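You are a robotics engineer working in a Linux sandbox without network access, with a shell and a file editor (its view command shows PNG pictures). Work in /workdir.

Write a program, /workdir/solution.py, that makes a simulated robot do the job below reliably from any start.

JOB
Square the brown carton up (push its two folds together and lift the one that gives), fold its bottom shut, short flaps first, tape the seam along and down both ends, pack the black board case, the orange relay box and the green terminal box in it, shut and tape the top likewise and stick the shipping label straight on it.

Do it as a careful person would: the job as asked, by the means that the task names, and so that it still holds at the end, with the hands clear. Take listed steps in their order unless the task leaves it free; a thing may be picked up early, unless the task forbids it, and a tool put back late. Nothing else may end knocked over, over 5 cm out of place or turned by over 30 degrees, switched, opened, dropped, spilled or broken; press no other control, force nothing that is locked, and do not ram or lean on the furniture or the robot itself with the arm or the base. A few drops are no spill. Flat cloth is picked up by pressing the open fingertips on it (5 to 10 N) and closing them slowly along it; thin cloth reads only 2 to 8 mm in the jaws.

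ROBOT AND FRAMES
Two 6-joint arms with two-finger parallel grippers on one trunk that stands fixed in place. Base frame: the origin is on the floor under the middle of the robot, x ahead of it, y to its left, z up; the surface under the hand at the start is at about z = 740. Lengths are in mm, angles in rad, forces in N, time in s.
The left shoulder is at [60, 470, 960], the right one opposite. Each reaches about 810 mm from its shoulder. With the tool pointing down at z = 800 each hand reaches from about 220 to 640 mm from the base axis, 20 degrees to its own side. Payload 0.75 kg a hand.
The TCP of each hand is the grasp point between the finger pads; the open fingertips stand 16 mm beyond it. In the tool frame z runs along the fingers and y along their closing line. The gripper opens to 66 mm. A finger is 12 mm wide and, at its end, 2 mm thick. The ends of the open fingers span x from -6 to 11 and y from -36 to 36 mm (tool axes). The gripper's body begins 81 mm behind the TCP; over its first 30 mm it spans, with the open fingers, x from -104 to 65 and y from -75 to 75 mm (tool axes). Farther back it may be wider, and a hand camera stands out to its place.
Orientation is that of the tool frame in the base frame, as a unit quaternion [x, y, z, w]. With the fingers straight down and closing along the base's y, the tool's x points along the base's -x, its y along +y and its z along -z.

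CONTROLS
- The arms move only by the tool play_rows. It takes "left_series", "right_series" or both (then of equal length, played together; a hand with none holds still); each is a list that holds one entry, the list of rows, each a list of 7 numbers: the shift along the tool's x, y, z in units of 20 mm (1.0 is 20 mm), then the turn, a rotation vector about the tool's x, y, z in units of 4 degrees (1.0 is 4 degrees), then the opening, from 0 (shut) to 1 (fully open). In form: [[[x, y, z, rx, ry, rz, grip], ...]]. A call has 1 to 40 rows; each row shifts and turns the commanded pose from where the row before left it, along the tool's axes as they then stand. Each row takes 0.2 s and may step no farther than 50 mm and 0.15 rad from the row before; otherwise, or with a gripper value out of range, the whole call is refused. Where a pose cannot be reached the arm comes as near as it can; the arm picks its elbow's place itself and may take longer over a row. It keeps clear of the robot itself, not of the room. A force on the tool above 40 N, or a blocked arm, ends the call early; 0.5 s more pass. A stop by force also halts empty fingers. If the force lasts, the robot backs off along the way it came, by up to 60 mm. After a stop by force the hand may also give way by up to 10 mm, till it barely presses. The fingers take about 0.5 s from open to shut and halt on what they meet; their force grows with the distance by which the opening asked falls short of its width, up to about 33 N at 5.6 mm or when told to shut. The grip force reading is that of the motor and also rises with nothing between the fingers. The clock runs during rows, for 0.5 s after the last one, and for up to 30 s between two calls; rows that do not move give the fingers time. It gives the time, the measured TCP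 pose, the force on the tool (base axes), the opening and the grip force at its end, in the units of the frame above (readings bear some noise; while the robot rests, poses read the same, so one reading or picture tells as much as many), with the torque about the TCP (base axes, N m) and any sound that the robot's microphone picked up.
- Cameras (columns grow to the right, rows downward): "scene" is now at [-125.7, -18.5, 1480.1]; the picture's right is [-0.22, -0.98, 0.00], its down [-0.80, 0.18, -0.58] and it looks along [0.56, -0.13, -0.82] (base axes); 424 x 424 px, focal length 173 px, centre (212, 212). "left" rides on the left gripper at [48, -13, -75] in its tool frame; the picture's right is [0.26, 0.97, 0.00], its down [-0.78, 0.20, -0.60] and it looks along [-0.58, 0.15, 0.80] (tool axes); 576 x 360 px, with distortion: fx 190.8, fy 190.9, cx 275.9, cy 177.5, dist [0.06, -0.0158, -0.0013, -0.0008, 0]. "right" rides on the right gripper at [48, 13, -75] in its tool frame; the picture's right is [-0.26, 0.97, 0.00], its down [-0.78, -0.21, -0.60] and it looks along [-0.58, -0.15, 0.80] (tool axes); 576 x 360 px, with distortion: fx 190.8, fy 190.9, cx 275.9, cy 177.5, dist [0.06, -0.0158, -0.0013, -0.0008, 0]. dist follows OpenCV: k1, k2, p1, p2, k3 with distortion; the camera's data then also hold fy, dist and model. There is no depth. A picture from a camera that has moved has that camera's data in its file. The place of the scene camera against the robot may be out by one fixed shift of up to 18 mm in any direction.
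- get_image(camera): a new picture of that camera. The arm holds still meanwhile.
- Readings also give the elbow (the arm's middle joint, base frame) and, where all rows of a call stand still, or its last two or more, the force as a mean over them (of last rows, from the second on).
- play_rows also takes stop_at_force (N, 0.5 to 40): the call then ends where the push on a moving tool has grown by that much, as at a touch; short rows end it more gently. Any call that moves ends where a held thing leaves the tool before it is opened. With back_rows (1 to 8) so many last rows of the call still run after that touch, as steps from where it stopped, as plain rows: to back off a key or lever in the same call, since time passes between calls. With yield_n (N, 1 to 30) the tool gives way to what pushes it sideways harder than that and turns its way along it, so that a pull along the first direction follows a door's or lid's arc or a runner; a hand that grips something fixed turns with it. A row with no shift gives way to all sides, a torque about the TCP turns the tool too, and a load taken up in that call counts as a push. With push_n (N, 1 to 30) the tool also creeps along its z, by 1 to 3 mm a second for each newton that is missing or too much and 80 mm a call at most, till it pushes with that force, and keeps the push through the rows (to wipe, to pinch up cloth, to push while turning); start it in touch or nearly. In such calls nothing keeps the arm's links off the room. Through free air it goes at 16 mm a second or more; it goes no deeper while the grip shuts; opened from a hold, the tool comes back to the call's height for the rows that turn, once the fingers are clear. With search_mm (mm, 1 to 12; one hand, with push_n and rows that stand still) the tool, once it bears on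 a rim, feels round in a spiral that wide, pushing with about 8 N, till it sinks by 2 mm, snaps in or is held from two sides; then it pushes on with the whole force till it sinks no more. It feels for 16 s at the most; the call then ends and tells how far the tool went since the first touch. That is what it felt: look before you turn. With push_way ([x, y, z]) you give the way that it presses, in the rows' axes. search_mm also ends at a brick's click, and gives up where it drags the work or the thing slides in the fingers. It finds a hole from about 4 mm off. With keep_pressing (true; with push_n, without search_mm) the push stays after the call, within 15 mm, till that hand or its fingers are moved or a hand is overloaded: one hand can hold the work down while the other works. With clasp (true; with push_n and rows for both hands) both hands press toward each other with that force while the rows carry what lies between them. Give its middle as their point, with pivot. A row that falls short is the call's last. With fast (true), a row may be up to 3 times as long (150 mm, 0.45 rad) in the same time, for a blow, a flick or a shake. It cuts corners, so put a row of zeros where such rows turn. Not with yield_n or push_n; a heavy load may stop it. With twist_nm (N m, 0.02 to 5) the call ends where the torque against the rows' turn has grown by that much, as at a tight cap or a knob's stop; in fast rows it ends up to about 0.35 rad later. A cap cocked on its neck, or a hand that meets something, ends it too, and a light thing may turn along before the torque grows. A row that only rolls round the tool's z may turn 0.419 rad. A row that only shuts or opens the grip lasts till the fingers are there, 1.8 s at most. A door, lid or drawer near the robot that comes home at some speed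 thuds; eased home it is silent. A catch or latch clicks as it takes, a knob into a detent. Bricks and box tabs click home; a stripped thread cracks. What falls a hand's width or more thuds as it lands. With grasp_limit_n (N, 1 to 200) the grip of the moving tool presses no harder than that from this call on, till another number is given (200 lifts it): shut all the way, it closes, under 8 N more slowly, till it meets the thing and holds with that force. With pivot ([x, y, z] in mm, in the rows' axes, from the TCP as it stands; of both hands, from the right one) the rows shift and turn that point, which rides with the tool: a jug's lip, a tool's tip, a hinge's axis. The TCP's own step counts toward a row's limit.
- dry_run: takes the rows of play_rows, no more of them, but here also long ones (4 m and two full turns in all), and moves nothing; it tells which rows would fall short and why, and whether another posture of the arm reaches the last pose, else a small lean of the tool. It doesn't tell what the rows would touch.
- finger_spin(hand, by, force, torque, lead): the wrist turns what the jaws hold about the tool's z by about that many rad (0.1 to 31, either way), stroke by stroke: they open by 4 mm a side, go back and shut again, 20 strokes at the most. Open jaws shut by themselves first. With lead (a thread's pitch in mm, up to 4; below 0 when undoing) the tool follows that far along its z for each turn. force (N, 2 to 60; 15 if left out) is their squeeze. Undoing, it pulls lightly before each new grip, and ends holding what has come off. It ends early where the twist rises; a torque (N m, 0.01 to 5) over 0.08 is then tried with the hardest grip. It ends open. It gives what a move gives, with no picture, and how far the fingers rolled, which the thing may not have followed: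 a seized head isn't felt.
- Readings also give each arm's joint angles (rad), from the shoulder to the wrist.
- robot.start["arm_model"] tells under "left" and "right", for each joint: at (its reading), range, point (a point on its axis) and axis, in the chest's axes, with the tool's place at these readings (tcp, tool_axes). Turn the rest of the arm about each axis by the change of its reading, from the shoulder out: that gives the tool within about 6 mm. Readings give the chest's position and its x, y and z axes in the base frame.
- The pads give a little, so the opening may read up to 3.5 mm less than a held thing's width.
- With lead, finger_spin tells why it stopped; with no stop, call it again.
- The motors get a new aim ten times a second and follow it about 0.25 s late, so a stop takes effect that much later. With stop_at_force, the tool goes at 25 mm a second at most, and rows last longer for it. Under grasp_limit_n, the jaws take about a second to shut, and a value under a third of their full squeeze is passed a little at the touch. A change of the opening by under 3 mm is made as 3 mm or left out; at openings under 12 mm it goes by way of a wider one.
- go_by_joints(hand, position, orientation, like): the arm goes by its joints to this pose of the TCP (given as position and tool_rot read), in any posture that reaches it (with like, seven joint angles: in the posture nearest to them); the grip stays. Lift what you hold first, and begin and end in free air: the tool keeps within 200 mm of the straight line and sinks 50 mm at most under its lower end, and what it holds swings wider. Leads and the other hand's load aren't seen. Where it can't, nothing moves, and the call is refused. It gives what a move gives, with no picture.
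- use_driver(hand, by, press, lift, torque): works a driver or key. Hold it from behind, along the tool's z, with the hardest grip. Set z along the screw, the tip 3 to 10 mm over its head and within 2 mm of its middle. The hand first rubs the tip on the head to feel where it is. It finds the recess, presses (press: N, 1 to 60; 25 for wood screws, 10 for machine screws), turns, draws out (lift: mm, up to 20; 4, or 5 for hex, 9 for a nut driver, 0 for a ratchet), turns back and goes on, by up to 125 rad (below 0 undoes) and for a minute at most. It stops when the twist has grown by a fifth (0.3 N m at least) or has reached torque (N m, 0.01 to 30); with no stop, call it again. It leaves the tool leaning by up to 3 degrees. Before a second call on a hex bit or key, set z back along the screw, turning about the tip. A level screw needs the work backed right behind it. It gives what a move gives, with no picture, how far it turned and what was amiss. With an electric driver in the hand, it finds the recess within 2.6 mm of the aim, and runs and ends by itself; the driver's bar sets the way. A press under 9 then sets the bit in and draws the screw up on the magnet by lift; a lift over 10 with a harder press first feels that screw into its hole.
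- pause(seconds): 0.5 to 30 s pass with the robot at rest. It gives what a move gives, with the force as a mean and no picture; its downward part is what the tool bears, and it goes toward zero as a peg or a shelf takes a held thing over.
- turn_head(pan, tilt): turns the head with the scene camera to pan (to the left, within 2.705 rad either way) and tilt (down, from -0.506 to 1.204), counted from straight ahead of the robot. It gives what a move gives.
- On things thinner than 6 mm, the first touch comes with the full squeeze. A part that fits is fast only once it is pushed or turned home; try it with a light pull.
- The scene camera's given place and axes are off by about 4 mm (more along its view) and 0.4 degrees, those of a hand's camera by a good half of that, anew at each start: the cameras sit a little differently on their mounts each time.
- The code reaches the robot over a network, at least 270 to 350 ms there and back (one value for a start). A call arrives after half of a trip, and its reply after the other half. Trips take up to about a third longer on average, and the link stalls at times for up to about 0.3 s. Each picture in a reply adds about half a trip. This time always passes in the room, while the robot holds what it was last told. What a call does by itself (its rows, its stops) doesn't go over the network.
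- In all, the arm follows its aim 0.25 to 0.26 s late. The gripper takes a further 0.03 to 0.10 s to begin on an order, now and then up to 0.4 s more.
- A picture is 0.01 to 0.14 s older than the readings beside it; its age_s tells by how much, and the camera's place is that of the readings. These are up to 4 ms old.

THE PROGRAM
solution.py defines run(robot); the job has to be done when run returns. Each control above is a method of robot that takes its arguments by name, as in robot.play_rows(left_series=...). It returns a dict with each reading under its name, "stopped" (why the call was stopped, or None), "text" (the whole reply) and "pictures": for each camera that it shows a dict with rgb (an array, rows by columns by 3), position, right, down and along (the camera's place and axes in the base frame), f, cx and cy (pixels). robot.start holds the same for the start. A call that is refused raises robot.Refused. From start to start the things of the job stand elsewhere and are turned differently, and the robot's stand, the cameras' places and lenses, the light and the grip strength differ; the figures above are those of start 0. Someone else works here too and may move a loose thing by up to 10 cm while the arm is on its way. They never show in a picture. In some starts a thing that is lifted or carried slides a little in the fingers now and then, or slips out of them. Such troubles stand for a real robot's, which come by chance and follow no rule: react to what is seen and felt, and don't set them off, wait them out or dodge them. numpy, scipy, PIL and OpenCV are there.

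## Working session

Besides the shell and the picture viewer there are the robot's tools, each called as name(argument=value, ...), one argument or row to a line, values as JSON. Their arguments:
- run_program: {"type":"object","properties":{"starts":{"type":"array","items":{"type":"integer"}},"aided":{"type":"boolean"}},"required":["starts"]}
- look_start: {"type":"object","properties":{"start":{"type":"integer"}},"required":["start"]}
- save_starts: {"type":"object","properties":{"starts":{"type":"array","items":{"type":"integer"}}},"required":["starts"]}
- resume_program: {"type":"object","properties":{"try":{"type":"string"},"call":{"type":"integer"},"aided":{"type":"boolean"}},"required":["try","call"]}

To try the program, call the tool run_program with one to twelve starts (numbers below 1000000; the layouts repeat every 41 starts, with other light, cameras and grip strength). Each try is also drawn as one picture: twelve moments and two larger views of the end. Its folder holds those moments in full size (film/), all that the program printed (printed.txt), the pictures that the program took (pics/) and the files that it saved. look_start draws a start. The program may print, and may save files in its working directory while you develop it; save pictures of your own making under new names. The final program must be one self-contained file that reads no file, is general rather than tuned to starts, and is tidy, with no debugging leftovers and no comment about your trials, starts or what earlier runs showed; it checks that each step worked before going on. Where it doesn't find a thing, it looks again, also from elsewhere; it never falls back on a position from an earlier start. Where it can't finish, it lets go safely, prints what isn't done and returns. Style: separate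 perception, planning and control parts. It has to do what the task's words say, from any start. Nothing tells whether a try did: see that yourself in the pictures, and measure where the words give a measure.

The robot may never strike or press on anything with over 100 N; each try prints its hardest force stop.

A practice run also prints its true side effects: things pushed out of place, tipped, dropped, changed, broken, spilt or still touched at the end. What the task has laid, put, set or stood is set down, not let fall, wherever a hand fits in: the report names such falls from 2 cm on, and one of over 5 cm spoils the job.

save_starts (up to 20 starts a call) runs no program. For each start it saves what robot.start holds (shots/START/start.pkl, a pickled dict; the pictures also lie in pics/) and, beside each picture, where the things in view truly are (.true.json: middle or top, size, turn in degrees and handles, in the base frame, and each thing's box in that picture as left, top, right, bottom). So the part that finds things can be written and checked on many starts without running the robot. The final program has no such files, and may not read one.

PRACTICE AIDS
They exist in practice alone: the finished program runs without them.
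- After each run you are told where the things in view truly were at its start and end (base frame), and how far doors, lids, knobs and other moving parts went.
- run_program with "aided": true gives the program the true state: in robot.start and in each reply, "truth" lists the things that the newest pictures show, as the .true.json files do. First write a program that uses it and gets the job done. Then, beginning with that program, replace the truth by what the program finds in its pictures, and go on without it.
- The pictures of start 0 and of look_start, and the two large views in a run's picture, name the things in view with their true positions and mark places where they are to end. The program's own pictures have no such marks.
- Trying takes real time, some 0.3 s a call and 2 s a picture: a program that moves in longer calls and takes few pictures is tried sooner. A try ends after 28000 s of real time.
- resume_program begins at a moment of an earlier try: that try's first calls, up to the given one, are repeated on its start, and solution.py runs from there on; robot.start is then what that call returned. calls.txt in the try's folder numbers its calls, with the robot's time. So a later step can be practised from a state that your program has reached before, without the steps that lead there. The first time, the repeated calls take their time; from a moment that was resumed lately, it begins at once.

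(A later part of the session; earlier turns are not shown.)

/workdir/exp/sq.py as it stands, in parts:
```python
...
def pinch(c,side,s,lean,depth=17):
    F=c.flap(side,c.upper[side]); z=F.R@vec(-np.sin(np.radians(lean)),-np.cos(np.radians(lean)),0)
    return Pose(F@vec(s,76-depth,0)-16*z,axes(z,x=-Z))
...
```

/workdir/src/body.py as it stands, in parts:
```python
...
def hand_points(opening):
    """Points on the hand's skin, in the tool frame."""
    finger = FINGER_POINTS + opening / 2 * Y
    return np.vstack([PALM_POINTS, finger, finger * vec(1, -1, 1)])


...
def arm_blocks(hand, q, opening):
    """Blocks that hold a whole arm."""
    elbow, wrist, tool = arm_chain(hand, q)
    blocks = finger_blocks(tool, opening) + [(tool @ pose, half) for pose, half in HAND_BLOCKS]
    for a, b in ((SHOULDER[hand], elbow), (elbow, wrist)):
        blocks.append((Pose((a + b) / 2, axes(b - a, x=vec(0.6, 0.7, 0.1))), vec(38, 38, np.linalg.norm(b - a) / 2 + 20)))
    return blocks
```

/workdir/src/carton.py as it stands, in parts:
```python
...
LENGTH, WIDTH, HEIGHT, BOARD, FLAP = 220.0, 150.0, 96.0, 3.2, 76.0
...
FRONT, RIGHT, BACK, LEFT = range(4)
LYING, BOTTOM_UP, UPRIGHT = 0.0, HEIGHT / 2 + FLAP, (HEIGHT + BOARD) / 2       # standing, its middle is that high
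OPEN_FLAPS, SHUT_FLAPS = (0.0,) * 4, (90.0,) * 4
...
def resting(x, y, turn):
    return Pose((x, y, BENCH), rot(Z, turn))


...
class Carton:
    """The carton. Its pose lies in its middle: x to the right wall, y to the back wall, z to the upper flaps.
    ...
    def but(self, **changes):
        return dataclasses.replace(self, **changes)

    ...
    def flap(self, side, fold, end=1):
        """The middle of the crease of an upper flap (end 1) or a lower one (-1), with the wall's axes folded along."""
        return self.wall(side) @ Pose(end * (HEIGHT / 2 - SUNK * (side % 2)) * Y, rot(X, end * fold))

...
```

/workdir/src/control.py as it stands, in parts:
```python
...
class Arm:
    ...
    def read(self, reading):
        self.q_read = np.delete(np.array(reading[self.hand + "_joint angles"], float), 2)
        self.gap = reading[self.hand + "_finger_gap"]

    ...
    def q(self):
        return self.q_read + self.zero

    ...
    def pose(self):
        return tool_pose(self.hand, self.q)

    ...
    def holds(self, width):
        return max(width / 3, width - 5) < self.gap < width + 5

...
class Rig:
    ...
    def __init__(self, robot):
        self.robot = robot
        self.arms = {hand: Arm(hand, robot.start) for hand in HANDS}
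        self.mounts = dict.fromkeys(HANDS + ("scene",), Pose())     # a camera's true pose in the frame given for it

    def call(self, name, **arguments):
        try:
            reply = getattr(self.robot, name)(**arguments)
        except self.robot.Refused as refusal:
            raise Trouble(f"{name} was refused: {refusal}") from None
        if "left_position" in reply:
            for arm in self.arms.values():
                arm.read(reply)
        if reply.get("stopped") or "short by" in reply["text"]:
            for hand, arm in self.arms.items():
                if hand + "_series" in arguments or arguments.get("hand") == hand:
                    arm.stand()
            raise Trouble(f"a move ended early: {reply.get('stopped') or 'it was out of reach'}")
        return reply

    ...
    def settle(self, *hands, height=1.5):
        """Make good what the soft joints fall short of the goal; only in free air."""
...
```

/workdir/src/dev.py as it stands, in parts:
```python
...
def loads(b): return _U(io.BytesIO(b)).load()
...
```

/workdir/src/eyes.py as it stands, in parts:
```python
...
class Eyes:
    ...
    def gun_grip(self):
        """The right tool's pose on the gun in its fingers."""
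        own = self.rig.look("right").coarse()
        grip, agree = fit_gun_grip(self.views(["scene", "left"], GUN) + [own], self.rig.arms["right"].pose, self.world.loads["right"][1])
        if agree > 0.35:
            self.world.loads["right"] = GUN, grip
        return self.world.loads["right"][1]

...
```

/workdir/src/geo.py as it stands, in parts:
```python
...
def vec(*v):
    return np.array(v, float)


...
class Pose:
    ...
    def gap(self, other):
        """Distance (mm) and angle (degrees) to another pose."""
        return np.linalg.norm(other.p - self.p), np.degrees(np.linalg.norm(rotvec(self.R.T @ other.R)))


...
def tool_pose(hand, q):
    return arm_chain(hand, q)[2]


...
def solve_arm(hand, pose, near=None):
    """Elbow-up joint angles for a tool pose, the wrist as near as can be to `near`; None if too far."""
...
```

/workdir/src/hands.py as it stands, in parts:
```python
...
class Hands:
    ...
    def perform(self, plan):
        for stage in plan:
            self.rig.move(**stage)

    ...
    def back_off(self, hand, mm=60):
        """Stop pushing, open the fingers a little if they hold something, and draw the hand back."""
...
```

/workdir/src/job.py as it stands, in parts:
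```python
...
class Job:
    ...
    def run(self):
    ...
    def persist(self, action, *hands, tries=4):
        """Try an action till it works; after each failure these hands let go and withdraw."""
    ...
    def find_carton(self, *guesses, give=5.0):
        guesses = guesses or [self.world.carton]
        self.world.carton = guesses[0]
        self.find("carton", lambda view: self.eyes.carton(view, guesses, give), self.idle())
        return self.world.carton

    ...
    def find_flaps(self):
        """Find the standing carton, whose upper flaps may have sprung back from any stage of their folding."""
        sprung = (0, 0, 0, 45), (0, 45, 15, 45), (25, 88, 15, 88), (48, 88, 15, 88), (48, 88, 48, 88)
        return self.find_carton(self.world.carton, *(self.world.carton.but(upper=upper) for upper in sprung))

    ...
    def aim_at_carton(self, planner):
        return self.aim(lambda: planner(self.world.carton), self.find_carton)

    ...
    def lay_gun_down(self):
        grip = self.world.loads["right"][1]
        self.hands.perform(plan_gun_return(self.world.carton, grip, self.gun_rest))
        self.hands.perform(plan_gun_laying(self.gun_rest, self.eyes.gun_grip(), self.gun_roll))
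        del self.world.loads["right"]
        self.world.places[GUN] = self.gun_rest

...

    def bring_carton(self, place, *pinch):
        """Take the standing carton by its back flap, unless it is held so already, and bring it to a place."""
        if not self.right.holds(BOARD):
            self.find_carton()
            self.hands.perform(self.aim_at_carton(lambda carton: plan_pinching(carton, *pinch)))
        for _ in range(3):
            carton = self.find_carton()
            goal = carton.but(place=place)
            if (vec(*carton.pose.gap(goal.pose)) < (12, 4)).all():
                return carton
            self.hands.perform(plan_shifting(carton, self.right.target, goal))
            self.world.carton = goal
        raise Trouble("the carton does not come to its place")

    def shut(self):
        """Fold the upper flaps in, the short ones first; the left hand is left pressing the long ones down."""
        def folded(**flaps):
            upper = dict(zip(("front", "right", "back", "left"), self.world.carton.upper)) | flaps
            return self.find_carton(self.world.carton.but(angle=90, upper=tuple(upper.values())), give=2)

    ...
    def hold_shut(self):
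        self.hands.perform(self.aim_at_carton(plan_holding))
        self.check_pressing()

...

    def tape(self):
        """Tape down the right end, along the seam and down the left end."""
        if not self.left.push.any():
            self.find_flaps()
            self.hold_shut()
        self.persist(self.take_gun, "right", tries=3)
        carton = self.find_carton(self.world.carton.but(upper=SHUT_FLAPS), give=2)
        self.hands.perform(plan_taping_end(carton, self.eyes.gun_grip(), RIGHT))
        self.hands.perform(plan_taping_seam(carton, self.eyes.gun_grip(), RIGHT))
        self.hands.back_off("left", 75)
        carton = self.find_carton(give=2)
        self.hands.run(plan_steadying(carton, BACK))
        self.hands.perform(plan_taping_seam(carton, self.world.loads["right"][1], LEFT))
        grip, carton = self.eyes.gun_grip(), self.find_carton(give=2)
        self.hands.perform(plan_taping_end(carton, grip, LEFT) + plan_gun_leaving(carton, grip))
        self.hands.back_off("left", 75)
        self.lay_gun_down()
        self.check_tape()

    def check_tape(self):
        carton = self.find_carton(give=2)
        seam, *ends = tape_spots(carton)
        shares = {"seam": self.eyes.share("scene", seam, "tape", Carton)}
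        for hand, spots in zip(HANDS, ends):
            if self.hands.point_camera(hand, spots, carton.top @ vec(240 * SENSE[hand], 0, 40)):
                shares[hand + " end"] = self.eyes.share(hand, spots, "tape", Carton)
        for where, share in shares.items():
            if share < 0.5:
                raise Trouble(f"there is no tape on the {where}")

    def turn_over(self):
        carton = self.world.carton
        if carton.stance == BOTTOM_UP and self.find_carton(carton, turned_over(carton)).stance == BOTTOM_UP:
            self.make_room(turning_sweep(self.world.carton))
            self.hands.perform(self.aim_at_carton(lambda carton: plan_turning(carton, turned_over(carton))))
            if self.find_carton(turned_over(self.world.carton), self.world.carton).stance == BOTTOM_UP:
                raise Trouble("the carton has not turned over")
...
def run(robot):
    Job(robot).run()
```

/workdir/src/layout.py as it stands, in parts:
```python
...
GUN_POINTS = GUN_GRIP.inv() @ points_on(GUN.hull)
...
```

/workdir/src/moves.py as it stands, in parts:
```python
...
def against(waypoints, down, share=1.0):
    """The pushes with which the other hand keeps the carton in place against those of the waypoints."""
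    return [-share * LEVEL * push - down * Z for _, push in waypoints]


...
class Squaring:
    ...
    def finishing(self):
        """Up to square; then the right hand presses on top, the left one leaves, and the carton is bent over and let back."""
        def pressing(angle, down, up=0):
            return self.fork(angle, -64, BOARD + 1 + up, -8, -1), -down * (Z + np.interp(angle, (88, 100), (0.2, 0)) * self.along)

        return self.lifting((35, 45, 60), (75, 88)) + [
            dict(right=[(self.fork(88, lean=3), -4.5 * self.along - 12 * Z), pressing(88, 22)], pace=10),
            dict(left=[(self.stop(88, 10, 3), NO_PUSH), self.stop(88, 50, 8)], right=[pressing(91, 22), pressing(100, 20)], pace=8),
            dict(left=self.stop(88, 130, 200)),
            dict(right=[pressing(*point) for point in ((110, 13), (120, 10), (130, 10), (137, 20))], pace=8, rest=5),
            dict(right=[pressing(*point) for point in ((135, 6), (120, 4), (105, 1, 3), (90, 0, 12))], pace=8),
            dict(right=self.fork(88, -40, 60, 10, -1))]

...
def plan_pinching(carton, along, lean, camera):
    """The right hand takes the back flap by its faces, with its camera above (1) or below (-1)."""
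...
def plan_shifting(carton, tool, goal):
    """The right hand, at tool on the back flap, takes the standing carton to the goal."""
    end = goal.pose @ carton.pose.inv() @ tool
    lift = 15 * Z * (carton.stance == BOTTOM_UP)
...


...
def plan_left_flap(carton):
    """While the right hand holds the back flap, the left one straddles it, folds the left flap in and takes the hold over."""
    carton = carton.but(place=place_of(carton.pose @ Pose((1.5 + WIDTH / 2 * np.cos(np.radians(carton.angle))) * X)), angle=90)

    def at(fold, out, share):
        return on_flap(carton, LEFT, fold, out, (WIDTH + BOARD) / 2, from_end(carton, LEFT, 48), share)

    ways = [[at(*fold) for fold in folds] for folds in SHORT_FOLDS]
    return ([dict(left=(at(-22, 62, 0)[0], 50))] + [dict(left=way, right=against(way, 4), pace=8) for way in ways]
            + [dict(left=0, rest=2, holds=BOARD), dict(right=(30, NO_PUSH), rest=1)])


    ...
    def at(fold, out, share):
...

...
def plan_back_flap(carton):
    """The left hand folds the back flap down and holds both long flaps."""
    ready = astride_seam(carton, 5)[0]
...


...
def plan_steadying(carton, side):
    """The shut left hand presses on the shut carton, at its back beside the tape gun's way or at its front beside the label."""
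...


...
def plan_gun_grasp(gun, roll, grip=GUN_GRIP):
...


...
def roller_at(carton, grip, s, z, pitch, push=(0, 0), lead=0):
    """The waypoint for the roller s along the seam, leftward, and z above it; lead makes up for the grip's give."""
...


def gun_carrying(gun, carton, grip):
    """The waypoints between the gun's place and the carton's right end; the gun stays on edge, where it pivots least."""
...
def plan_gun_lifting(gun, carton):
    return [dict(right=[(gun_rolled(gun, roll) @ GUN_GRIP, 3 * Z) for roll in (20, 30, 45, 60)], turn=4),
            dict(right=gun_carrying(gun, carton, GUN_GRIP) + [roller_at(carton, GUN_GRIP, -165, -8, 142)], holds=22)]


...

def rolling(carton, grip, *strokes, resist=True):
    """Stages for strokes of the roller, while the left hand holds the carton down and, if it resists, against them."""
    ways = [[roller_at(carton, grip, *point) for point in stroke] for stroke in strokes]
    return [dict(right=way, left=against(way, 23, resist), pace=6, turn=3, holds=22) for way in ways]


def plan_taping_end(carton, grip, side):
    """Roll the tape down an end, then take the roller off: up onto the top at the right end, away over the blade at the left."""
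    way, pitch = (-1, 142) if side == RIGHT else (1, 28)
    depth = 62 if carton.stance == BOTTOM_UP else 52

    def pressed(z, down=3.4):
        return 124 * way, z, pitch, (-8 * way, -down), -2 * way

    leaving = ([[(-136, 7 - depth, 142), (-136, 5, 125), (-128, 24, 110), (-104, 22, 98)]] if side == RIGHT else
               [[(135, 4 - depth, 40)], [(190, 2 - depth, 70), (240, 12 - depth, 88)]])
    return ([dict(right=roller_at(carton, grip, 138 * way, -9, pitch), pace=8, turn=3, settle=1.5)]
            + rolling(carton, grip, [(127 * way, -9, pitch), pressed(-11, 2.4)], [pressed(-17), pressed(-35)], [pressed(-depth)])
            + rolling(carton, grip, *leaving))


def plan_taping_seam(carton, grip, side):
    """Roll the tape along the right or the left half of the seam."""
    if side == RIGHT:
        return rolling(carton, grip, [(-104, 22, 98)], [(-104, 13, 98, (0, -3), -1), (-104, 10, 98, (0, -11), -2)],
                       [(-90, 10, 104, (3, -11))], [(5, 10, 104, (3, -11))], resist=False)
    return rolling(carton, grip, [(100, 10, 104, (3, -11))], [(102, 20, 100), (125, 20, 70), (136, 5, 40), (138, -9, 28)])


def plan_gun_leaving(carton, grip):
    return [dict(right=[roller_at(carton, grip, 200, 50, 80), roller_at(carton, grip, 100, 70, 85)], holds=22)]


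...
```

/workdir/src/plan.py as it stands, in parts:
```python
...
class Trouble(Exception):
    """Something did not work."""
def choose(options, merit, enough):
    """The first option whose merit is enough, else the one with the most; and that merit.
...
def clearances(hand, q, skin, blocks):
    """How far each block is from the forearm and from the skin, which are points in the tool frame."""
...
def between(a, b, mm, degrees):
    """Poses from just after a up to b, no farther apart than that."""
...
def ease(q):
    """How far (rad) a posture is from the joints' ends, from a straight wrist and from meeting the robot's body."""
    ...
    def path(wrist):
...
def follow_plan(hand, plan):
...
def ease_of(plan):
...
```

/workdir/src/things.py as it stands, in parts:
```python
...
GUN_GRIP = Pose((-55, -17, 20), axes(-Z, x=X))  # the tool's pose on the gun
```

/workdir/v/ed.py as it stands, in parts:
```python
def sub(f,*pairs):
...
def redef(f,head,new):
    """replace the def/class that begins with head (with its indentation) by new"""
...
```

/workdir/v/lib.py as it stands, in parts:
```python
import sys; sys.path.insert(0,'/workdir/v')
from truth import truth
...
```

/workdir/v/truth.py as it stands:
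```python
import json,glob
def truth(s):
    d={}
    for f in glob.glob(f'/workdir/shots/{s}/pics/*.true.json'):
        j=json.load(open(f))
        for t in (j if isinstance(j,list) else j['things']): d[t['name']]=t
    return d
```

```bash
cd /workdir && cat src/layout.py
```

```text
# ---------------------------------------------------------------- planning: where things go
# Places (x, y, turn) at which both arms work best; the nearest one that this bench has room for is taken.
FLAT_SPOT, WORK_SPOT, PACK_SPOT = vec(405, -130, -68), vec(385, -160, -65), vec(385, -255, -110)
SHARED_SPOT, GUN_SPOT = vec(335, -35, 155), vec(460, -600, 0)
TURNING_SHIFT = vec(0, -50, 0)
ROOM_FOR_BOXES = 420                           # the bench that is wanted left of the flat carton's place
GUN_POINTS = GUN_GRIP.inv() @ points_on(GUN.hull)


def around(place, xs, ys, turns, best=np.zeros(3)):
    """Places on a lattice of steps from this one, those nearest to the best step first."""
    steps = lattice(xs, ys, turns)
    return place + steps[np.argsort(np.linalg.norm((steps - best) * vec(1, 1, 2), axis=1), kind="stable")]


def low(*clouds):
    """Those points that are low enough to meet a thing on the bench."""
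    cloud = np.vstack(clouds)
    return cloud[cloud[:, 2] < BENCH + 110]


def room_for(shape, pose, cloud):
    return distances(cloud, placed(pose, shape.hull)).min()


def squaring_sweep(flat, work):
    lying, standing = squared(flat), Carton(work, BOTTOM_UP, 88)
    body = lying.pose.inv() @ points_on(lying.blocks())
    return low(sweep(Squaring(flat).plan()), points_on(flat.blocks()),
               *(pose @ body for pose in standing_poses(lying, standing, np.linspace(0, 1, 6), 0)))


def shifting_sweep(carton, start, end):
    return low(*(points_on(carton.but(place=place).blocks()) for place in np.linspace(start, end, 9)))


def turned_over(carton):
    return Carton(carton.place + TURNING_SHIFT, UPRIGHT, 90)


def turning_sweep(carton):
    goal = turned_over(carton)
    body = goal.pose.inv() @ points_on(goal.blocks())
    return low(sweep(plan_turning(carton, goal)), *(turning_pose(carton, goal, share, 0) @ body for share in np.linspace(0, 1, 13)))


def plan_folding(carton):
    """The folding of the first three flaps, all of which the left hand has to reach without letting go."""
    plan = plan_left_flap(carton)
    for planner in (plan_right_flap, plan_front_flap):
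        plan += [dict(left=stage.get("left")) for stage in planner(carton, course(plan, "left")[-1][0])]
    return plan


def plan_taping(carton, grip=GUN_GRIP):
    return (plan_taping_end(carton, grip, RIGHT) + plan_taping_seam(carton, grip, RIGHT) + plan_taping_seam(carton, grip, LEFT)
            + plan_taping_end(carton, grip, LEFT) + plan_gun_leaving(carton, grip))


def choose_gun_roll(gun, carton):
    """How far the hand has to lean to take the gun, so that its wrist lasts through the taping; and the arm's ease then."""
    return choose((6, 9, 12, 15), lambda roll: ease_of(plan_gun_grasp(gun, roll) + plan_gun_lifting(gun, carton)), 0.1)


def choose_label_turn(feeder, carton, blocks):
    """From how far to the left the hand had best take the label; and its room then."""
    def merit(turn):
        taking = plan_label_taking(feeder, turn)
        path, room = follow_plan("left", taking + plan_label_laying(label_goal(carton), turn))
        yield 200 * room
        if room > 0:
            yield min(clearances("left", path[0], hand_points(24), blocks).min(), distances(sweep(taking), blocks).min())

    return choose((0, 20, 35, -15), merit, 25)


def grasp_merit(hand, tool, blocks):
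    """How well a hand can take or leave a box at this pose: above 0 it can."""
    path, room = follow(hand, [tool.shifted(65 * Z), tool])
    if room < 0.08:
        return -1.0
    clear = min(clearances(hand, path[-1], hand_points(OPEN), blocks).min(), clearances(hand, path[-1], PALM_POINTS, FURNITURE).min())
    return min(100 * room, 2 * clear - 6, np.degrees(path[-1][2]) - 45, 25) + 15 * (-tool.R[2, 2] - 1) - 5 * (path[-1][4] < 0)


def good_picks(hand, box, pose, blocks):
    """The best few grips with which a hand can take a box at this pose, each as (merit, hand, grip)."""
    grips = [(box_grip(end, lean, camera, -share * box.size[0]), 12 * share)
             for end, lean, camera, share in itertools.product((1, -1), (15, 25, 35, 45), (1, -1), (0, 0.15, 0.3))]
    picks = [(grasp_merit(hand, pose @ grip, blocks) - cost, hand, grip) for grip, cost in grips]
    return sorted((pick for pick in picks if pick[0] > 0), key=lambda pick: -pick[0])[:7]


def pick_merit(box, pose, blocks):
    return max((pick[0] for hand in HANDS for pick in good_picks(hand, box, pose, blocks)), default=0)


def choose_packing_grip(box, pose, blocks):
    return choose((packing_grip(box, end) for end in (1, -1)), lambda grip: grasp_merit("right", pose @ grip, blocks), 15)


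class Layout:
    """Where the carton is squared, worked on and packed on this bench, where the gun rests, and the room that all this takes."""

    def __init__(self, world):
        self.world = world
        self.fixed = placed(world.places[FEEDER], FEEDER.hull) + [world.map.leaflet]
        narrow = np.clip(ROOM_FOR_BOXES + FLAT_SPOT[1] - world.map.left, 0, 60)
        self.work, _ = choose(around(WORK_SPOT, (-40, 40, 9), (-30, 20, 6), (-6, 6, 3), -narrow / 3 * Y), self.work_merits, 15)
        self.flat, _ = choose(around(FLAT_SPOT, (-45, 45, 7), (-80, 20, 6), (-8, 8, 5), -narrow * Y), self.flat_merits, 15)
        self.pack, _ = choose(around(PACK_SPOT, (-20, 50, 8), (0, 0, 1), (0, 0, 1)), self.pack_merits, 15)
        upright = Carton(self.work, UPRIGHT, 90)
        self.taken = low(squaring_sweep(Carton(self.flat), self.work), turning_sweep(Carton(self.work, BOTTOM_UP, 90, SHUT_FLAPS)),
                         shifting_sweep(upright, self.work, self.pack))

    def footing(self, carton, overhang):
        """15 for a carton that overhangs the bench by that much, and more for less."""
        base = points_on(carton.blocks())
        return 15 + overhang + self.world.map.free(base[base[:, 2] < BENCH + 10]).min()

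    def work_merits(self, place):
        bottom_up, shut = Carton(place, BOTTOM_UP, 90, SHUT_FLAPS), Carton(place, UPRIGHT, 90, SHUT_FLAPS)
        yield self.footing(shut, 35)
        yield from (14 + 200 * ease_of(plan_folding(carton)) for carton in (bottom_up, shut))
        for carton in (bottom_up, shut):
            yield from (5 + 50 * ease_of(plan) for plan in (plan_back_flap(carton), plan_steadying(carton, BACK)))
        turning = plan_turning(bottom_up, turned_over(bottom_up))
        yield from (200 * ease_of(turning), 10 + distances(sweep(turning), FURNITURE[1:]).min())
        yield distances(low(turning_sweep(bottom_up), sweep(plan_taping(shut), GUN_POINTS)), self.fixed).min()
        yield choose_label_turn(self.world.places[FEEDER], shut, shut.blocks())[1]

    def flat_merits(self, place):
        flat = Carton(place)
        yield self.footing(flat, 65)
        yield distances(points_on(flat.blocks()), self.fixed).min()
        yield 6 + 150 * ease_of(plan_standing(squared(flat), Carton(self.work, BOTTOM_UP, 88)))
        yield distances(squaring_sweep(flat, self.work), self.fixed).min()
        yield 150 * ease_of(Squaring(flat).plan())

    def pack_merits(self, place):
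        carton = Carton(place, UPRIGHT, 90)
        yield self.footing(carton, 25)
        yield distances(shifting_sweep(carton, self.work, place), self.fixed).min()

    def suits(self, flat):
        """Whether the flat carton can be squared where it lies."""
        return ((np.abs(flat.place - self.flat) < (45, 35, 12)).all()
                and min(self.flat_merits(flat.place)) > min(15, *self.flat_merits(self.flat)) - 7)

    def stroke(self, flat, end):
        """The plan that drags the flat carton to the end, with both hands if it has to turn; None if there is none."""
        boxes, turned = self.world.blocks(Carton, GUN), flat.pose.gap(end.pose)[1] > 1

        def holds(hand):
            for spot in lattice((-90, 240, 7), (-95, 95, 5), (7, 7, 1)):
                plan = plan_dragging(hand, spot, flat.place, end.place)
                ends = np.array([resting(*carton.place) @ spot for carton in (flat, end)])
                path, room = follow_plan(hand, plan)
                if room > 0.06 and min(q[2] for q in path) > 0.8 and self.world.map.free(ends).min() > 15:
                    cloud = sweep(plan)
                    if distances(cloud, self.fixed).min() > 8:
                        yield plan, ends, 150 * (distances(cloud, boxes).min() < 12) + 600 * max(0, 0.15 - room, 1 - path[0][2])

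        def merit(group):
            ends, cost = np.array([ends for _, ends, _ in group]), sum(cost for *_, cost in group)
            apart = (ends[0] - ends[-1])[:, 1].min()
            return apart - np.linalg.norm(ends[:, 0].mean(0) - flat.pose.p) - cost if apart > 110 or not turned else -np.inf

        before, meanwhile = (distances(shifting_sweep(flat, flat.place, c.place), self.fixed).min() for c in (flat, end))
        if meanwhile > min(before - 2, 5) and (turned or flat.pose.gap(end.pose)[0] > 8):
            options = [list(holds(hand)) for hand in HANDS]
            group, _ = choose(itertools.product(*options) if turned else zip(sum(options, [])), merit, np.inf)
            return group and together([plan for plan, *_ in group])

    def choose_drag(self, flat):
        """The next stroke that brings the flat carton nearer to its place, as a plan; and the carton after it."""
        home, turn = Carton(self.flat).pose.p, np.clip(wrap(self.flat[2] - flat.place[2]), -45, 45)
        shared = home + (-100 - self.flat[1]) * Y          # both hands reach it there

        def moved(middle, degrees=0):
            shift = LEVEL * (middle - flat.pose.p)
            return flat.but(place=place_of(resting(*flat.place).turned(rot(Z, degrees), flat.pose.p).shifted(shift)))

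        def turns(middle):
            return (moved(goal, share * turn) for share in (1, 0.5) for goal in (home, shared, (home + middle) / 2, middle))

        ends = [moved(home), moved((home + flat.pose.p) / 2)]
        if not self.suits(ends[0]):
            stops = (moved(middle) for middle in around(shared, (-60, 20, 5), (-180, 0, 7), (0, 0, 1)))
            ends = itertools.chain(turns(flat.pose.p), (stop for stop in stops if self.stroke(flat, stop)
                                                        and any(self.stroke(stop, end) for end in turns(stop.pose.p))))
        for end in itertools.chain(ends, [moved(flat.pose.p + (home - flat.pose.p) * X)]):
            if plan := self.stroke(flat, end):
                return plan, end
        raise Trouble("no hand can drag the flat carton")

    def choose_gun_rest(self, gun, cloud):
        """A place for the gun, out of a cloud of points, from which it can be worked: where it lies, if that will do."""
        carton, others = Carton(self.work, BOTTOM_UP, 90, SHUT_FLAPS), self.world.blocks(GUN) + self.fixed

        def merit(pose):
            hull = placed(pose, GUN.hull)
            room = min(distances(cloud, hull).min() + (3 if pose is gun else -3), self.world.map.free(points_on(hull)).min() + 15)
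            if room < 0 or pose is gun:
                return min(room, 200 * choose_gun_roll(pose, carton)[1])
            way = np.vstack([step @ points_on(GUN.hull) for step in between(gun, pose, 30, 10)])
            return min(room, 200 * choose_gun_roll(pose, carton)[1], distances(way, others).min() + 15)

        places = around(GUN_SPOT, (-40, 60, 6), (-60, 80, 8), (-10, 10, 3))
        return choose([gun] + [resting(*place) for place in places], merit, 15)[0]

    def choose_nudge(self, box):
        """A stroke that drags a box, which no hand can take, to where one can; and the box's pose after it."""
        pose, blocks = self.world.places[box], self.world.blocks(box) + self.fixed
        start, hull = place_of(pose), points_on(box.hull)

        def merit(option):
            hand, end, spot = option
            way = np.vstack([resting(*place) @ hull for place in np.linspace(start, end, 8)])
            yield 8 + 4 * (distances(way, blocks).min() - min(distances(pose @ hull, blocks).min(), 10))
            yield 18 + self.world.map.free(resting(*end) @ hull).min()
            plan = plan_dragging(hand, spot, start, end)
            path, room = follow_plan(hand, plan)
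            yield min(100 * room, np.degrees(path[0][2]) - 35) if room > 0 else -1
            yield min(distances(sweep(plan), blocks).min(), clearances(hand, path[0], PALM_POINTS, blocks).min())
            yield pick_merit(box, resting(*end), blocks)

        options = itertools.product(around(start, (-160, 60, 12), (-140, 140, 15), (0, 0, 1)), HANDS,
                                    box.size * lattice((-0.25, 0.25, 3), (0, 0, 1), (1, 1, 1))[[1, 0, 2]])
        (hand, end, spot), most = choose(((hand, end, spot) for end, hand, spot in options), merit, 7.5)
        if most <= 0:
            raise Trouble(f"no hand can take the {box.name}")
        return plan_dragging(hand, spot, start, end), resting(*end)

    def choose_move(self, box, places, wanted):
        """A hand, a grip and a goal for moving a box to the first free one of the places that is wanted; None if there is none."""
        pose, blocks = self.world.places[box], self.world.blocks(box) + self.fixed
        picks = sorted(good_picks("left", box, pose, blocks) + good_picks("right", box, pose, blocks), key=lambda pick: -pick[0])
        later = self.world.blocks(box, Carton) + self.fixed + Carton(self.pack, UPRIGHT, 90).blocks()

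        def leaves_room(goal):
            """Whether the box at the goal, and those next to it, can be taken again."""
            hull = placed(goal, box.hull)
            return pick_merit(box, goal, later) > 3 and all(
                pick_merit(other, at, self.world.blocks(box, other) + hull) > 0 for other, at in self.world.places.items()
                if other in BOXES and other is not box and room_for(other, at, points_on(hull)) < 45)

        def options():
            for place in places:
                goal = resting(*place)
                points = goal @ points_on(box.hull)
                if (self.world.map.free(points).min() > -12 and distances(points, blocks).min() > 12
                        and wanted(goal) and leaves_room(goal)):
                    yield from ((merit, hand, grip, goal @ Pose(R=rot(Z, turn))) for merit, hand, grip in picks for turn in (0, 180))

        best, merit = choose(options(), lambda o: min(o[0], grasp_merit(o[1], o[3] @ o[2], blocks)), min(12, picks[0][0]))
        return best[1:] if merit > 0 else None

    def choose_handing(self, box):
        """A move that takes a box to where the right hand can take it for packing, and the left one can reach."""
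        blocks = self.world.blocks(box) + self.fixed
        return self.choose_move(box, around(SHARED_SPOT, (-30, 90, 9), (-60, 60, 9), (-40, 40, 5)),
                                lambda goal: choose_packing_grip(box, goal, blocks)[1] > 10)

    def choose_parking(self, box, cloud):
        """A move that takes a box out of a cloud of points, for good if it can; or else to where the left hand can take it on."""
        pose, whole = self.world.places[box], np.vstack([cloud, self.taken])
        places = lattice((280, 620, 18), (-470, 370, 43), (0, 150, 6))
        places = places[np.argsort(np.linalg.norm(places[:, :2] - pose.p[:2], axis=1), kind="stable")]
        return (self.choose_move(box, places, lambda goal: room_for(box, goal, whole) > 18)
                or self.choose_move(box, places, lambda goal: room_for(box, goal, cloud) > 18)
                or (None if good_picks("left", box, pose, self.world.blocks(box)) else self.choose_handing(box)))
```

```bash
cd /workdir && cp -r src /tmp/src_062 && cat > /tmp/e.py <<'E'
import sys; sys.path.insert(0,'/workdir/v')
from ed import *
sub('moves','return ([dict(left=(at(-22, 62, 0)[0], 50))] +','return ([dict(left=(at(-22, 62, 0)[0], 32))] +',
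    '''"""While the right hand holds the back flap, the left one straddles it, folds the left flap in and takes the hold over."""''',
    '''"""While the right hand holds the back flap, the left one straddles it, folds the left flap in and takes the hold over.

    A push farther from the back wall would shear the carton and jam the flap."""''',
    'pace=8, rest=5),','pace=8, rest=3),',
    'gun_carrying(gun, carton, GUN_GRIP) + [roller_at(carton, GUN_GRIP, -165, -8, 142)], holds=22)]','gun_carrying(gun, carton, GUN_GRIP) + [roller_at(carton, GUN_GRIP, -150, 60, 95)], holds=22)]')
redef('moves','def rolling(','''
def plan_rolling(carton, grip, legs):
    """Take the roller through some lists of points, while the left hand holds the carton down and against it."""
    ways = [[roller_at(carton, grip, *point) for point in leg] for leg in legs]
    return [dict(right=way, left=against(way, 23), pace=6, turn=3, holds=22) for way in ways]
''')
redef('moves','def plan_taping_end(','''
def tape_strokes(carton):
    """The roller's strokes, each as its way there through the air and its legs; the last way takes it off over the blade.

    The fingers can hold the gun only on its way down an end. So one strip goes from the top down the right end,
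    and the other overlaps it along the whole seam and goes down the left end."""
    depth = 62 if carton.stance == BOTTOM_UP else 52

    def down(way, pitch):
        first, *rest = [(124 * way, -z, pitch, (-8 * way, -drag), -2 * way) for z, drag in ((11, 2.4), (17, 3.4), (35, 3.4), (depth, 3.4))]
        return [[(138 * way, -9, pitch), (127 * way, -9, pitch), first], rest[:2], rest[2:]]

    def along(start, end, pitch, lead):
        way = np.sign(end - start)
        return [[(start, 22, pitch), (start, 13, pitch, (0, -3), lead / 2), (start, 10, pitch, (0, -11), lead)],
                *([(s, 10, 84 + 20 * way, (3 * way, -11))] for s in (start + 14 * way, end))]

    return [([(-50, 40, 76), (-50, 22, 76)], along(-50, -100, 76, 0)),
            ([(-102, 20, 68), (-125, 20, 100), (-136, 5, 130), (-138, -9, 142)], down(-1, 142)),
            ([(-136, 7 - depth, 142), (-136, 5, 125), (-128, 24, 110), (-104, 22, 98)], along(-104, 5, 98, -2)),
            ([], along(5, 100, 98, -2)[-1:]),
            ([(102, 20, 100), (125, 20, 70), (136, 5, 40), (138, -9, 28)], down(1, 28)),
            ([(135, 4 - depth, 40), (190, 2 - depth, 70), (240, 12 - depth, 88), (200, 50, 80), (100, 70, 85)], [])]
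''')
redef('moves','def plan_taping_seam(','')
redef('moves','def plan_gun_leaving(','')
redef('layout','def plan_taping(','''
def plan_taping(carton):
    return plan_rolling(carton, GUN_GRIP, [leg for way, legs in tape_strokes(carton) for leg in [way] + legs])
''')
sub('control','''     # a camera's true pose in the frame given for it
''','''     # a camera's true pose in the frame given for it
        self.heard = ""
''','''        if "left_position" in reply:
''','''        self.heard += str(reply.get("heard", ""))
        if "left_position" in reply:
''')
redef('job','    def tape(','''
    def tape(self):
        if not self.left.push.any():
            self.find_flaps()
            self.hold_shut()
        self.persist(self.take_gun, "right", tries=3)
        for way, legs in tape_strokes(self.find_carton(self.world.carton.but(upper=SHUT_FLAPS), give=2)):
            if way:
                self.roll([way])
            else:
                self.hands.back_off("left", 75)
                self.hands.run(plan_steadying(self.find_carton(give=2), BACK))
            if legs:
                self.lay_tape(legs, look=bool(way))
        self.hands.back_off("left", 75)
        self.lay_gun_down()
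        self.check_tape()

    def roll(self, legs):
        self.hands.perform(plan_rolling(self.world.carton, self.world.loads["right"][1], legs))

    def lay_tape(self, legs, look):
        """Make a stroke with the gun, and again if the tape is not heard to come off the roll."""
        for _ in range(3):
            if look:
                self.eyes.gun_grip()
                self.find_carton(give=2)
                self.roll([legs[0][:1]])
                self.rig.settle("right")
            self.rig.heard = ""
            self.roll(legs)
            if "rip" in self.rig.heard:
                return
            self.roll([legs[0][:1]])
        raise Trouble("the tape does not take")
''')
redef('job','    def bring_carton(','''
    def bring_carton(self, place, *pinch):
        """Bring the standing carton to a place by its back flap; it is left held with that pinch."""
        taken = pinch
        for _ in range(7):
            carton = self.find_carton()
            goal = carton.but(place=place)
            if not self.right.holds(BOARD):
                taken = choose_pinch(carton, goal, pinch)
                self.hands.perform(self.aim_at_carton(lambda carton: plan_pinching(carton, *taken)))
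            elif (vec(*carton.pose.gap(goal.pose)) > (12, 4)).any():
                self.hands.perform(plan_shifting(carton, self.right.target, goal))
                self.world.carton = goal
            elif taken != pinch:
                self.hands.back_off("right")
            else:
                return carton
        raise Trouble("the carton does not come to its place")
''')
sub('layout','''def choose_gun_roll(''','''def choose_pinch(carton, goal, wanted):
    """How to take the back flap to bring the standing carton to the goal: as wanted, if the arm can."""
    def merit(pinch):
        plan = plan_pinching(carton, *pinch)
        return ease_of(plan + plan_shifting(carton, plan[1]["right"], goal))

    return choose([wanted, *itertools.product((25, 70, -30), (45, 25, 0, -25), (1, -1))], merit, 0.03)[0]


def choose_gun_roll(''')
E
python3 /tmp/e.py && cat > /tmp/t.py <<'E'
exec(open('/workdir/v/lib.py').read())
for st in (BOTTOM_UP,UPRIGHT):
  for place in ((385,-160,-65),(385,-190,-65),(425,-160,-65)):
    c=Carton(vec(*place),st,90,SHUT_FLAPS)
    pl=plan_back_flap(c); ql=follow_plan('left',pl)[0][-1]; lb=arm_blocks('left',ql,66)
    gun=resting(460,-640,-10)
    plan=plan_gun_grasp(gun,6)+plan_gun_lifting(gun,c); q=follow_plan('right',plan)[0][-1]
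    out=[]
    for k,(way,legs) in enumerate(tape_strokes(c)):
        e=[];d=[];q3=[]
        for leg in [way]+legs:
            for pt in leg:
                t=roller_at(c,GUN_GRIP,*pt)[0]
                for p in between(tool_pose('right',q),t,30,8): q=solve_arm('right',p,q); e.append(ease(q)); q3.append(np.degrees(q[2]))
                d.append(clearances('right',q,np.vstack([hand_points(22),GUN_POINTS]),lb).min())
        out.append('%d: e%.2f d%.0f q3 %.0f'%(k,min(e),min(d),min(q3)))
    print(st,place,*out)
c=Carton(vec(481,-227,-40),BOTTOM_UP,96); print(choose_pinch(c,c.but(place=vec(385,-170,-65)),(25,52,1)))
E
python3 /tmp/t.py
```

```text
124.0 (385, -160, -65) 0: e0.24 d40 q3 127 1: e0.39 d64 q3 132 2: e0.39 d24 q3 134 3: e0.57 d-3 q3 127 4: e0.51 d-36 q3 79 5: e0.56 d-33 q3 87
124.0 (385, -190, -65) 0: e0.24 d40 q3 130 1: e0.38 d64 q3 132 2: e0.42 d24 q3 133 3: e0.52 d-3 q3 132 4: e0.59 d-35 q3 89 5: e0.64 d-33 q3 96
124.0 (425, -160, -65) 0: e0.26 d40 q3 122 1: e0.39 d64 q3 125 2: e0.41 d24 q3 126 3: e0.51 d-3 q3 123 4: e0.49 d-36 q3 78 5: e0.55 d-33 q3 85
49.6 (385, -160, -65) 0: e0.54 d40 q3 135 1: e0.44 d64 q3 134 2: e0.47 d24 q3 133 3: e0.59 d-3 q3 133 4: e0.37 d-36 q3 81 5: e0.43 d-32 q3 87
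49.6 (385, -190, -65) 0: e0.48 d40 q3 140 1: e0.44 d64 q3 132 2: e0.44 d24 q3 131 3: e0.48 d-3 q3 138 4: e0.44 d-36 q3 90 5: e0.50 d-33 q3 95
49.6 (425, -160, -65) 0: e0.54 d40 q3 130 1: e0.53 d64 q3 125 2: e0.56 d24 q3 124 3: e0.73 d-3 q3 128 4: e0.36 d-35 q3 79 5: e0.41 d-33 q3 85geo:12: RuntimeWarning: invalid value encountered in divide
numpy/linalg/_linalg.py:2431: RuntimeWarning: invalid value encountered in det
  r = _umath_linalg.det(a, signature=signature)
Traceback (most recent call last):
  File "/tmp/t.py", line 18, in <module>
    c=Carton(vec(481,-227,-40),BOTTOM_UP,96); print(choose_pinch(c,c.but(place=vec(385,-170,-65)),(25,52,1)))
                                                    ~~~~~~~~~~~~^^^^^^^^^^^^^^^^^^^^^^^^^^^^^^^^^^^^^^^^^^^^
  File "layout", line 65, in choose_pinch
  File "plan", line 18, in choose
    c=Carton(vec(481,-227,-40),BOTTOM_UP,96); print(choose_pinch(c,c.but(place=vec(385,-170,-65)),(25,52,1)))
                           ^^^^^^^^^^^^^
  File "layout", line 63, in merit
  File "plan", line 213, in ease_of
  File "plan", line 213, in <genexpr>
  File "plan", line 209, in follow_plan
  File "plan", line 70, in follow
  File "plan", line 46, in between
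  File "geo", line 67, in gap
  File "geo", line 20, in rotvec
  File "scipy/spatial/transform/_rotation.pyx", line 1159, in scipy.spatial.transform._rotation.Rotation.from_matrix
numpy.linalg.LinAlgError: SVD did not converge
```

```bash
cd /workdir && sed -i 's/(45, 25, 0, -25)/(45, 25, 8, -25)/' src/layout.py && python3 /tmp/t.py | tail -1; tail -3 runs/062_start13/log.txt; cat mk; ./mk 62_13 5 stop=6
```

```text
(25, -25, 1)
@5 tape its bottom (#201, 478 s, cpu 28)
! exit 
@end (#201, 478 s, cpu 28)
#!/usr/bin/env python3
"""mk [RUN STEP [CALL]] [stop=N] [exp=file] | mk final"""
import sys,os,subprocess,time
os.chdir('/workdir'); a=[x for x in sys.argv[1:] if '=' not in x]; k=dict(x.split('=') for x in sys.argv[1:] if '=' in x)
text='\n\n'.join(open('src/%s.py'%f).read() for f in open('src/ORDER').read().split())
if a!=['final']:
    text+='\n\n'+open('src/dev.py').read()+(open(k['exp']).read() if 'exp' in k else ''); args=''
    if a:
        g={}; exec(compile(text,'x','exec'),g); d=os.path.basename(g['run_dir'](a[0]))
        n=[r[1] for r in g['records'](d) if r[0]=='step' and r[2]==int(a[1])][-1]
        args=',%r,%s,%s'%(d,a[1],a[2] if len(a)>2 else n); print('resume',d,'call',a[2] if len(a)>2 else n)
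    text+='\ndef run(robot): dev_run(robot%s,stop=%s)\n'%(args,k.get('stop'))
open('solution.py','w').write(text); compile(text,'solution.py','exec'); print(time.strftime('%T'),len(text.split('\n')),'lines')
resume 062_start13 call 201
02:20:04 2566 lines
```

resume_program(
  try="062_start13",
  call=201,
  aided=true,
)

```text
start 13: the program ran to its end; ended at 1166 s after 183 calls; force stops 0; side effects: sp gun on the floor; picture: runs/063_start13/film.png
truly, at the start (base frame, mm): brown carton middle [455.0, -192.0, 742.0], turned -88.0 degrees; black board case middle [354.0, 124.0, 753.0], turned 17.0 degrees; brown carton inside top [413.0, -193.0, 818.0], turned -88.0 degrees; orange relay box middle [362.0, -22.0, 757.0], turned -5.0 degrees; green terminal box middle [499.0, -11.0, 755.0], turned -92.0 degrees; shipping label middle [609.0, 25.0, 815.0], turned -79.0 degrees; brown carton back bottom flap middle [373.0, -344.0, 751.0], turned to 0.0 degrees (shut 90.0, open 0.0); brown carton back wall middle [460.0, -341.0, 751.0], turned to 178.0 degrees (shut 90.0, open 0.0); brown carton front bottom flap middle [369.0, -194.0, 742.0], turned to 0.0 degrees (shut 90.0, open 0.0); brown carton back top flap middle [546.0, -339.0, 751.0], turned to 0.0 degrees (shut 90.0, open 0.0); brown carton left bottom flap middle [372.0, -159.0, 748.0], turned to 0.0 degrees (shut 90.0, open 0.0); brown carton left wall middle [454.0, -156.0, 748.0], turned to 2.0 degrees (shut 90.0, open 0.0); brown carton front top flap middle [541.0, -189.0, 742.0], turned to 0.0 degrees (shut 90.0, open 0.0); brown carton left top flap middle [536.0, -154.0, 748.0], turned to 0.0 degrees (shut 90.0, open 0.0); label feeder middle [634.0, 30.0,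 777.0], turned -79.0 degrees; carton leaflet middle [822.0, -341.0, 873.0], turned -94.0 degrees
truly, at the end (base frame, mm): black board case middle [354.0, 124.0, 753.0], turned 17.0 degrees; brown carton inside top [677.0, 348.0, 78.0], turned -46.0 degrees; orange relay box middle [437.0, 83.0, 757.0], turned 37.0 degrees; green terminal box middle [497.0, 56.0, 755.0], turned -114.0 degrees; shipping label middle [612.0, 28.0, 815.0], turned -82.0 degrees
truly, parts that move: brown carton back bottom flap turns from 90 (shut) to 0 (open) degrees: 0 at the start, -1.6 to 90.3 on the way, 86.3 at the end; brown carton back wall turns from 90 (shut) to 0 (open) degrees: 178 at the start, 45 to 178 on the way, 92.6 at the end; brown carton front bottom flap turns from 90 (shut) to 0 (open) degrees: 0 at the start, 0 to 90.4 on the way, 89.9 at the end; brown carton back top flap turns from 90 (shut) to 0 (open) degrees: 0 at the start, -3.4 to 2.1 on the way, -0.1 at the end; brown carton left bottom flap turns from 90 (shut) to 0 (open) degrees: 0 at the start, 0 to 98.1 on the way, 89.7 at the end; brown carton left wall turns from 90 (shut) to 0 (open) degrees: 2 at the start, 2 to 135.1 on the way, 87.4 at the end; brown carton front top flap turns from 90 (shut) to 0 (open) degrees: 0 at the start, -3 to 1.6 on the way, 1.2 at the end; brown carton left top flap turns from 90 (shut) to 0 (open) degrees: 0 at the start, 0 to 0 on the way, 0 at the end
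```

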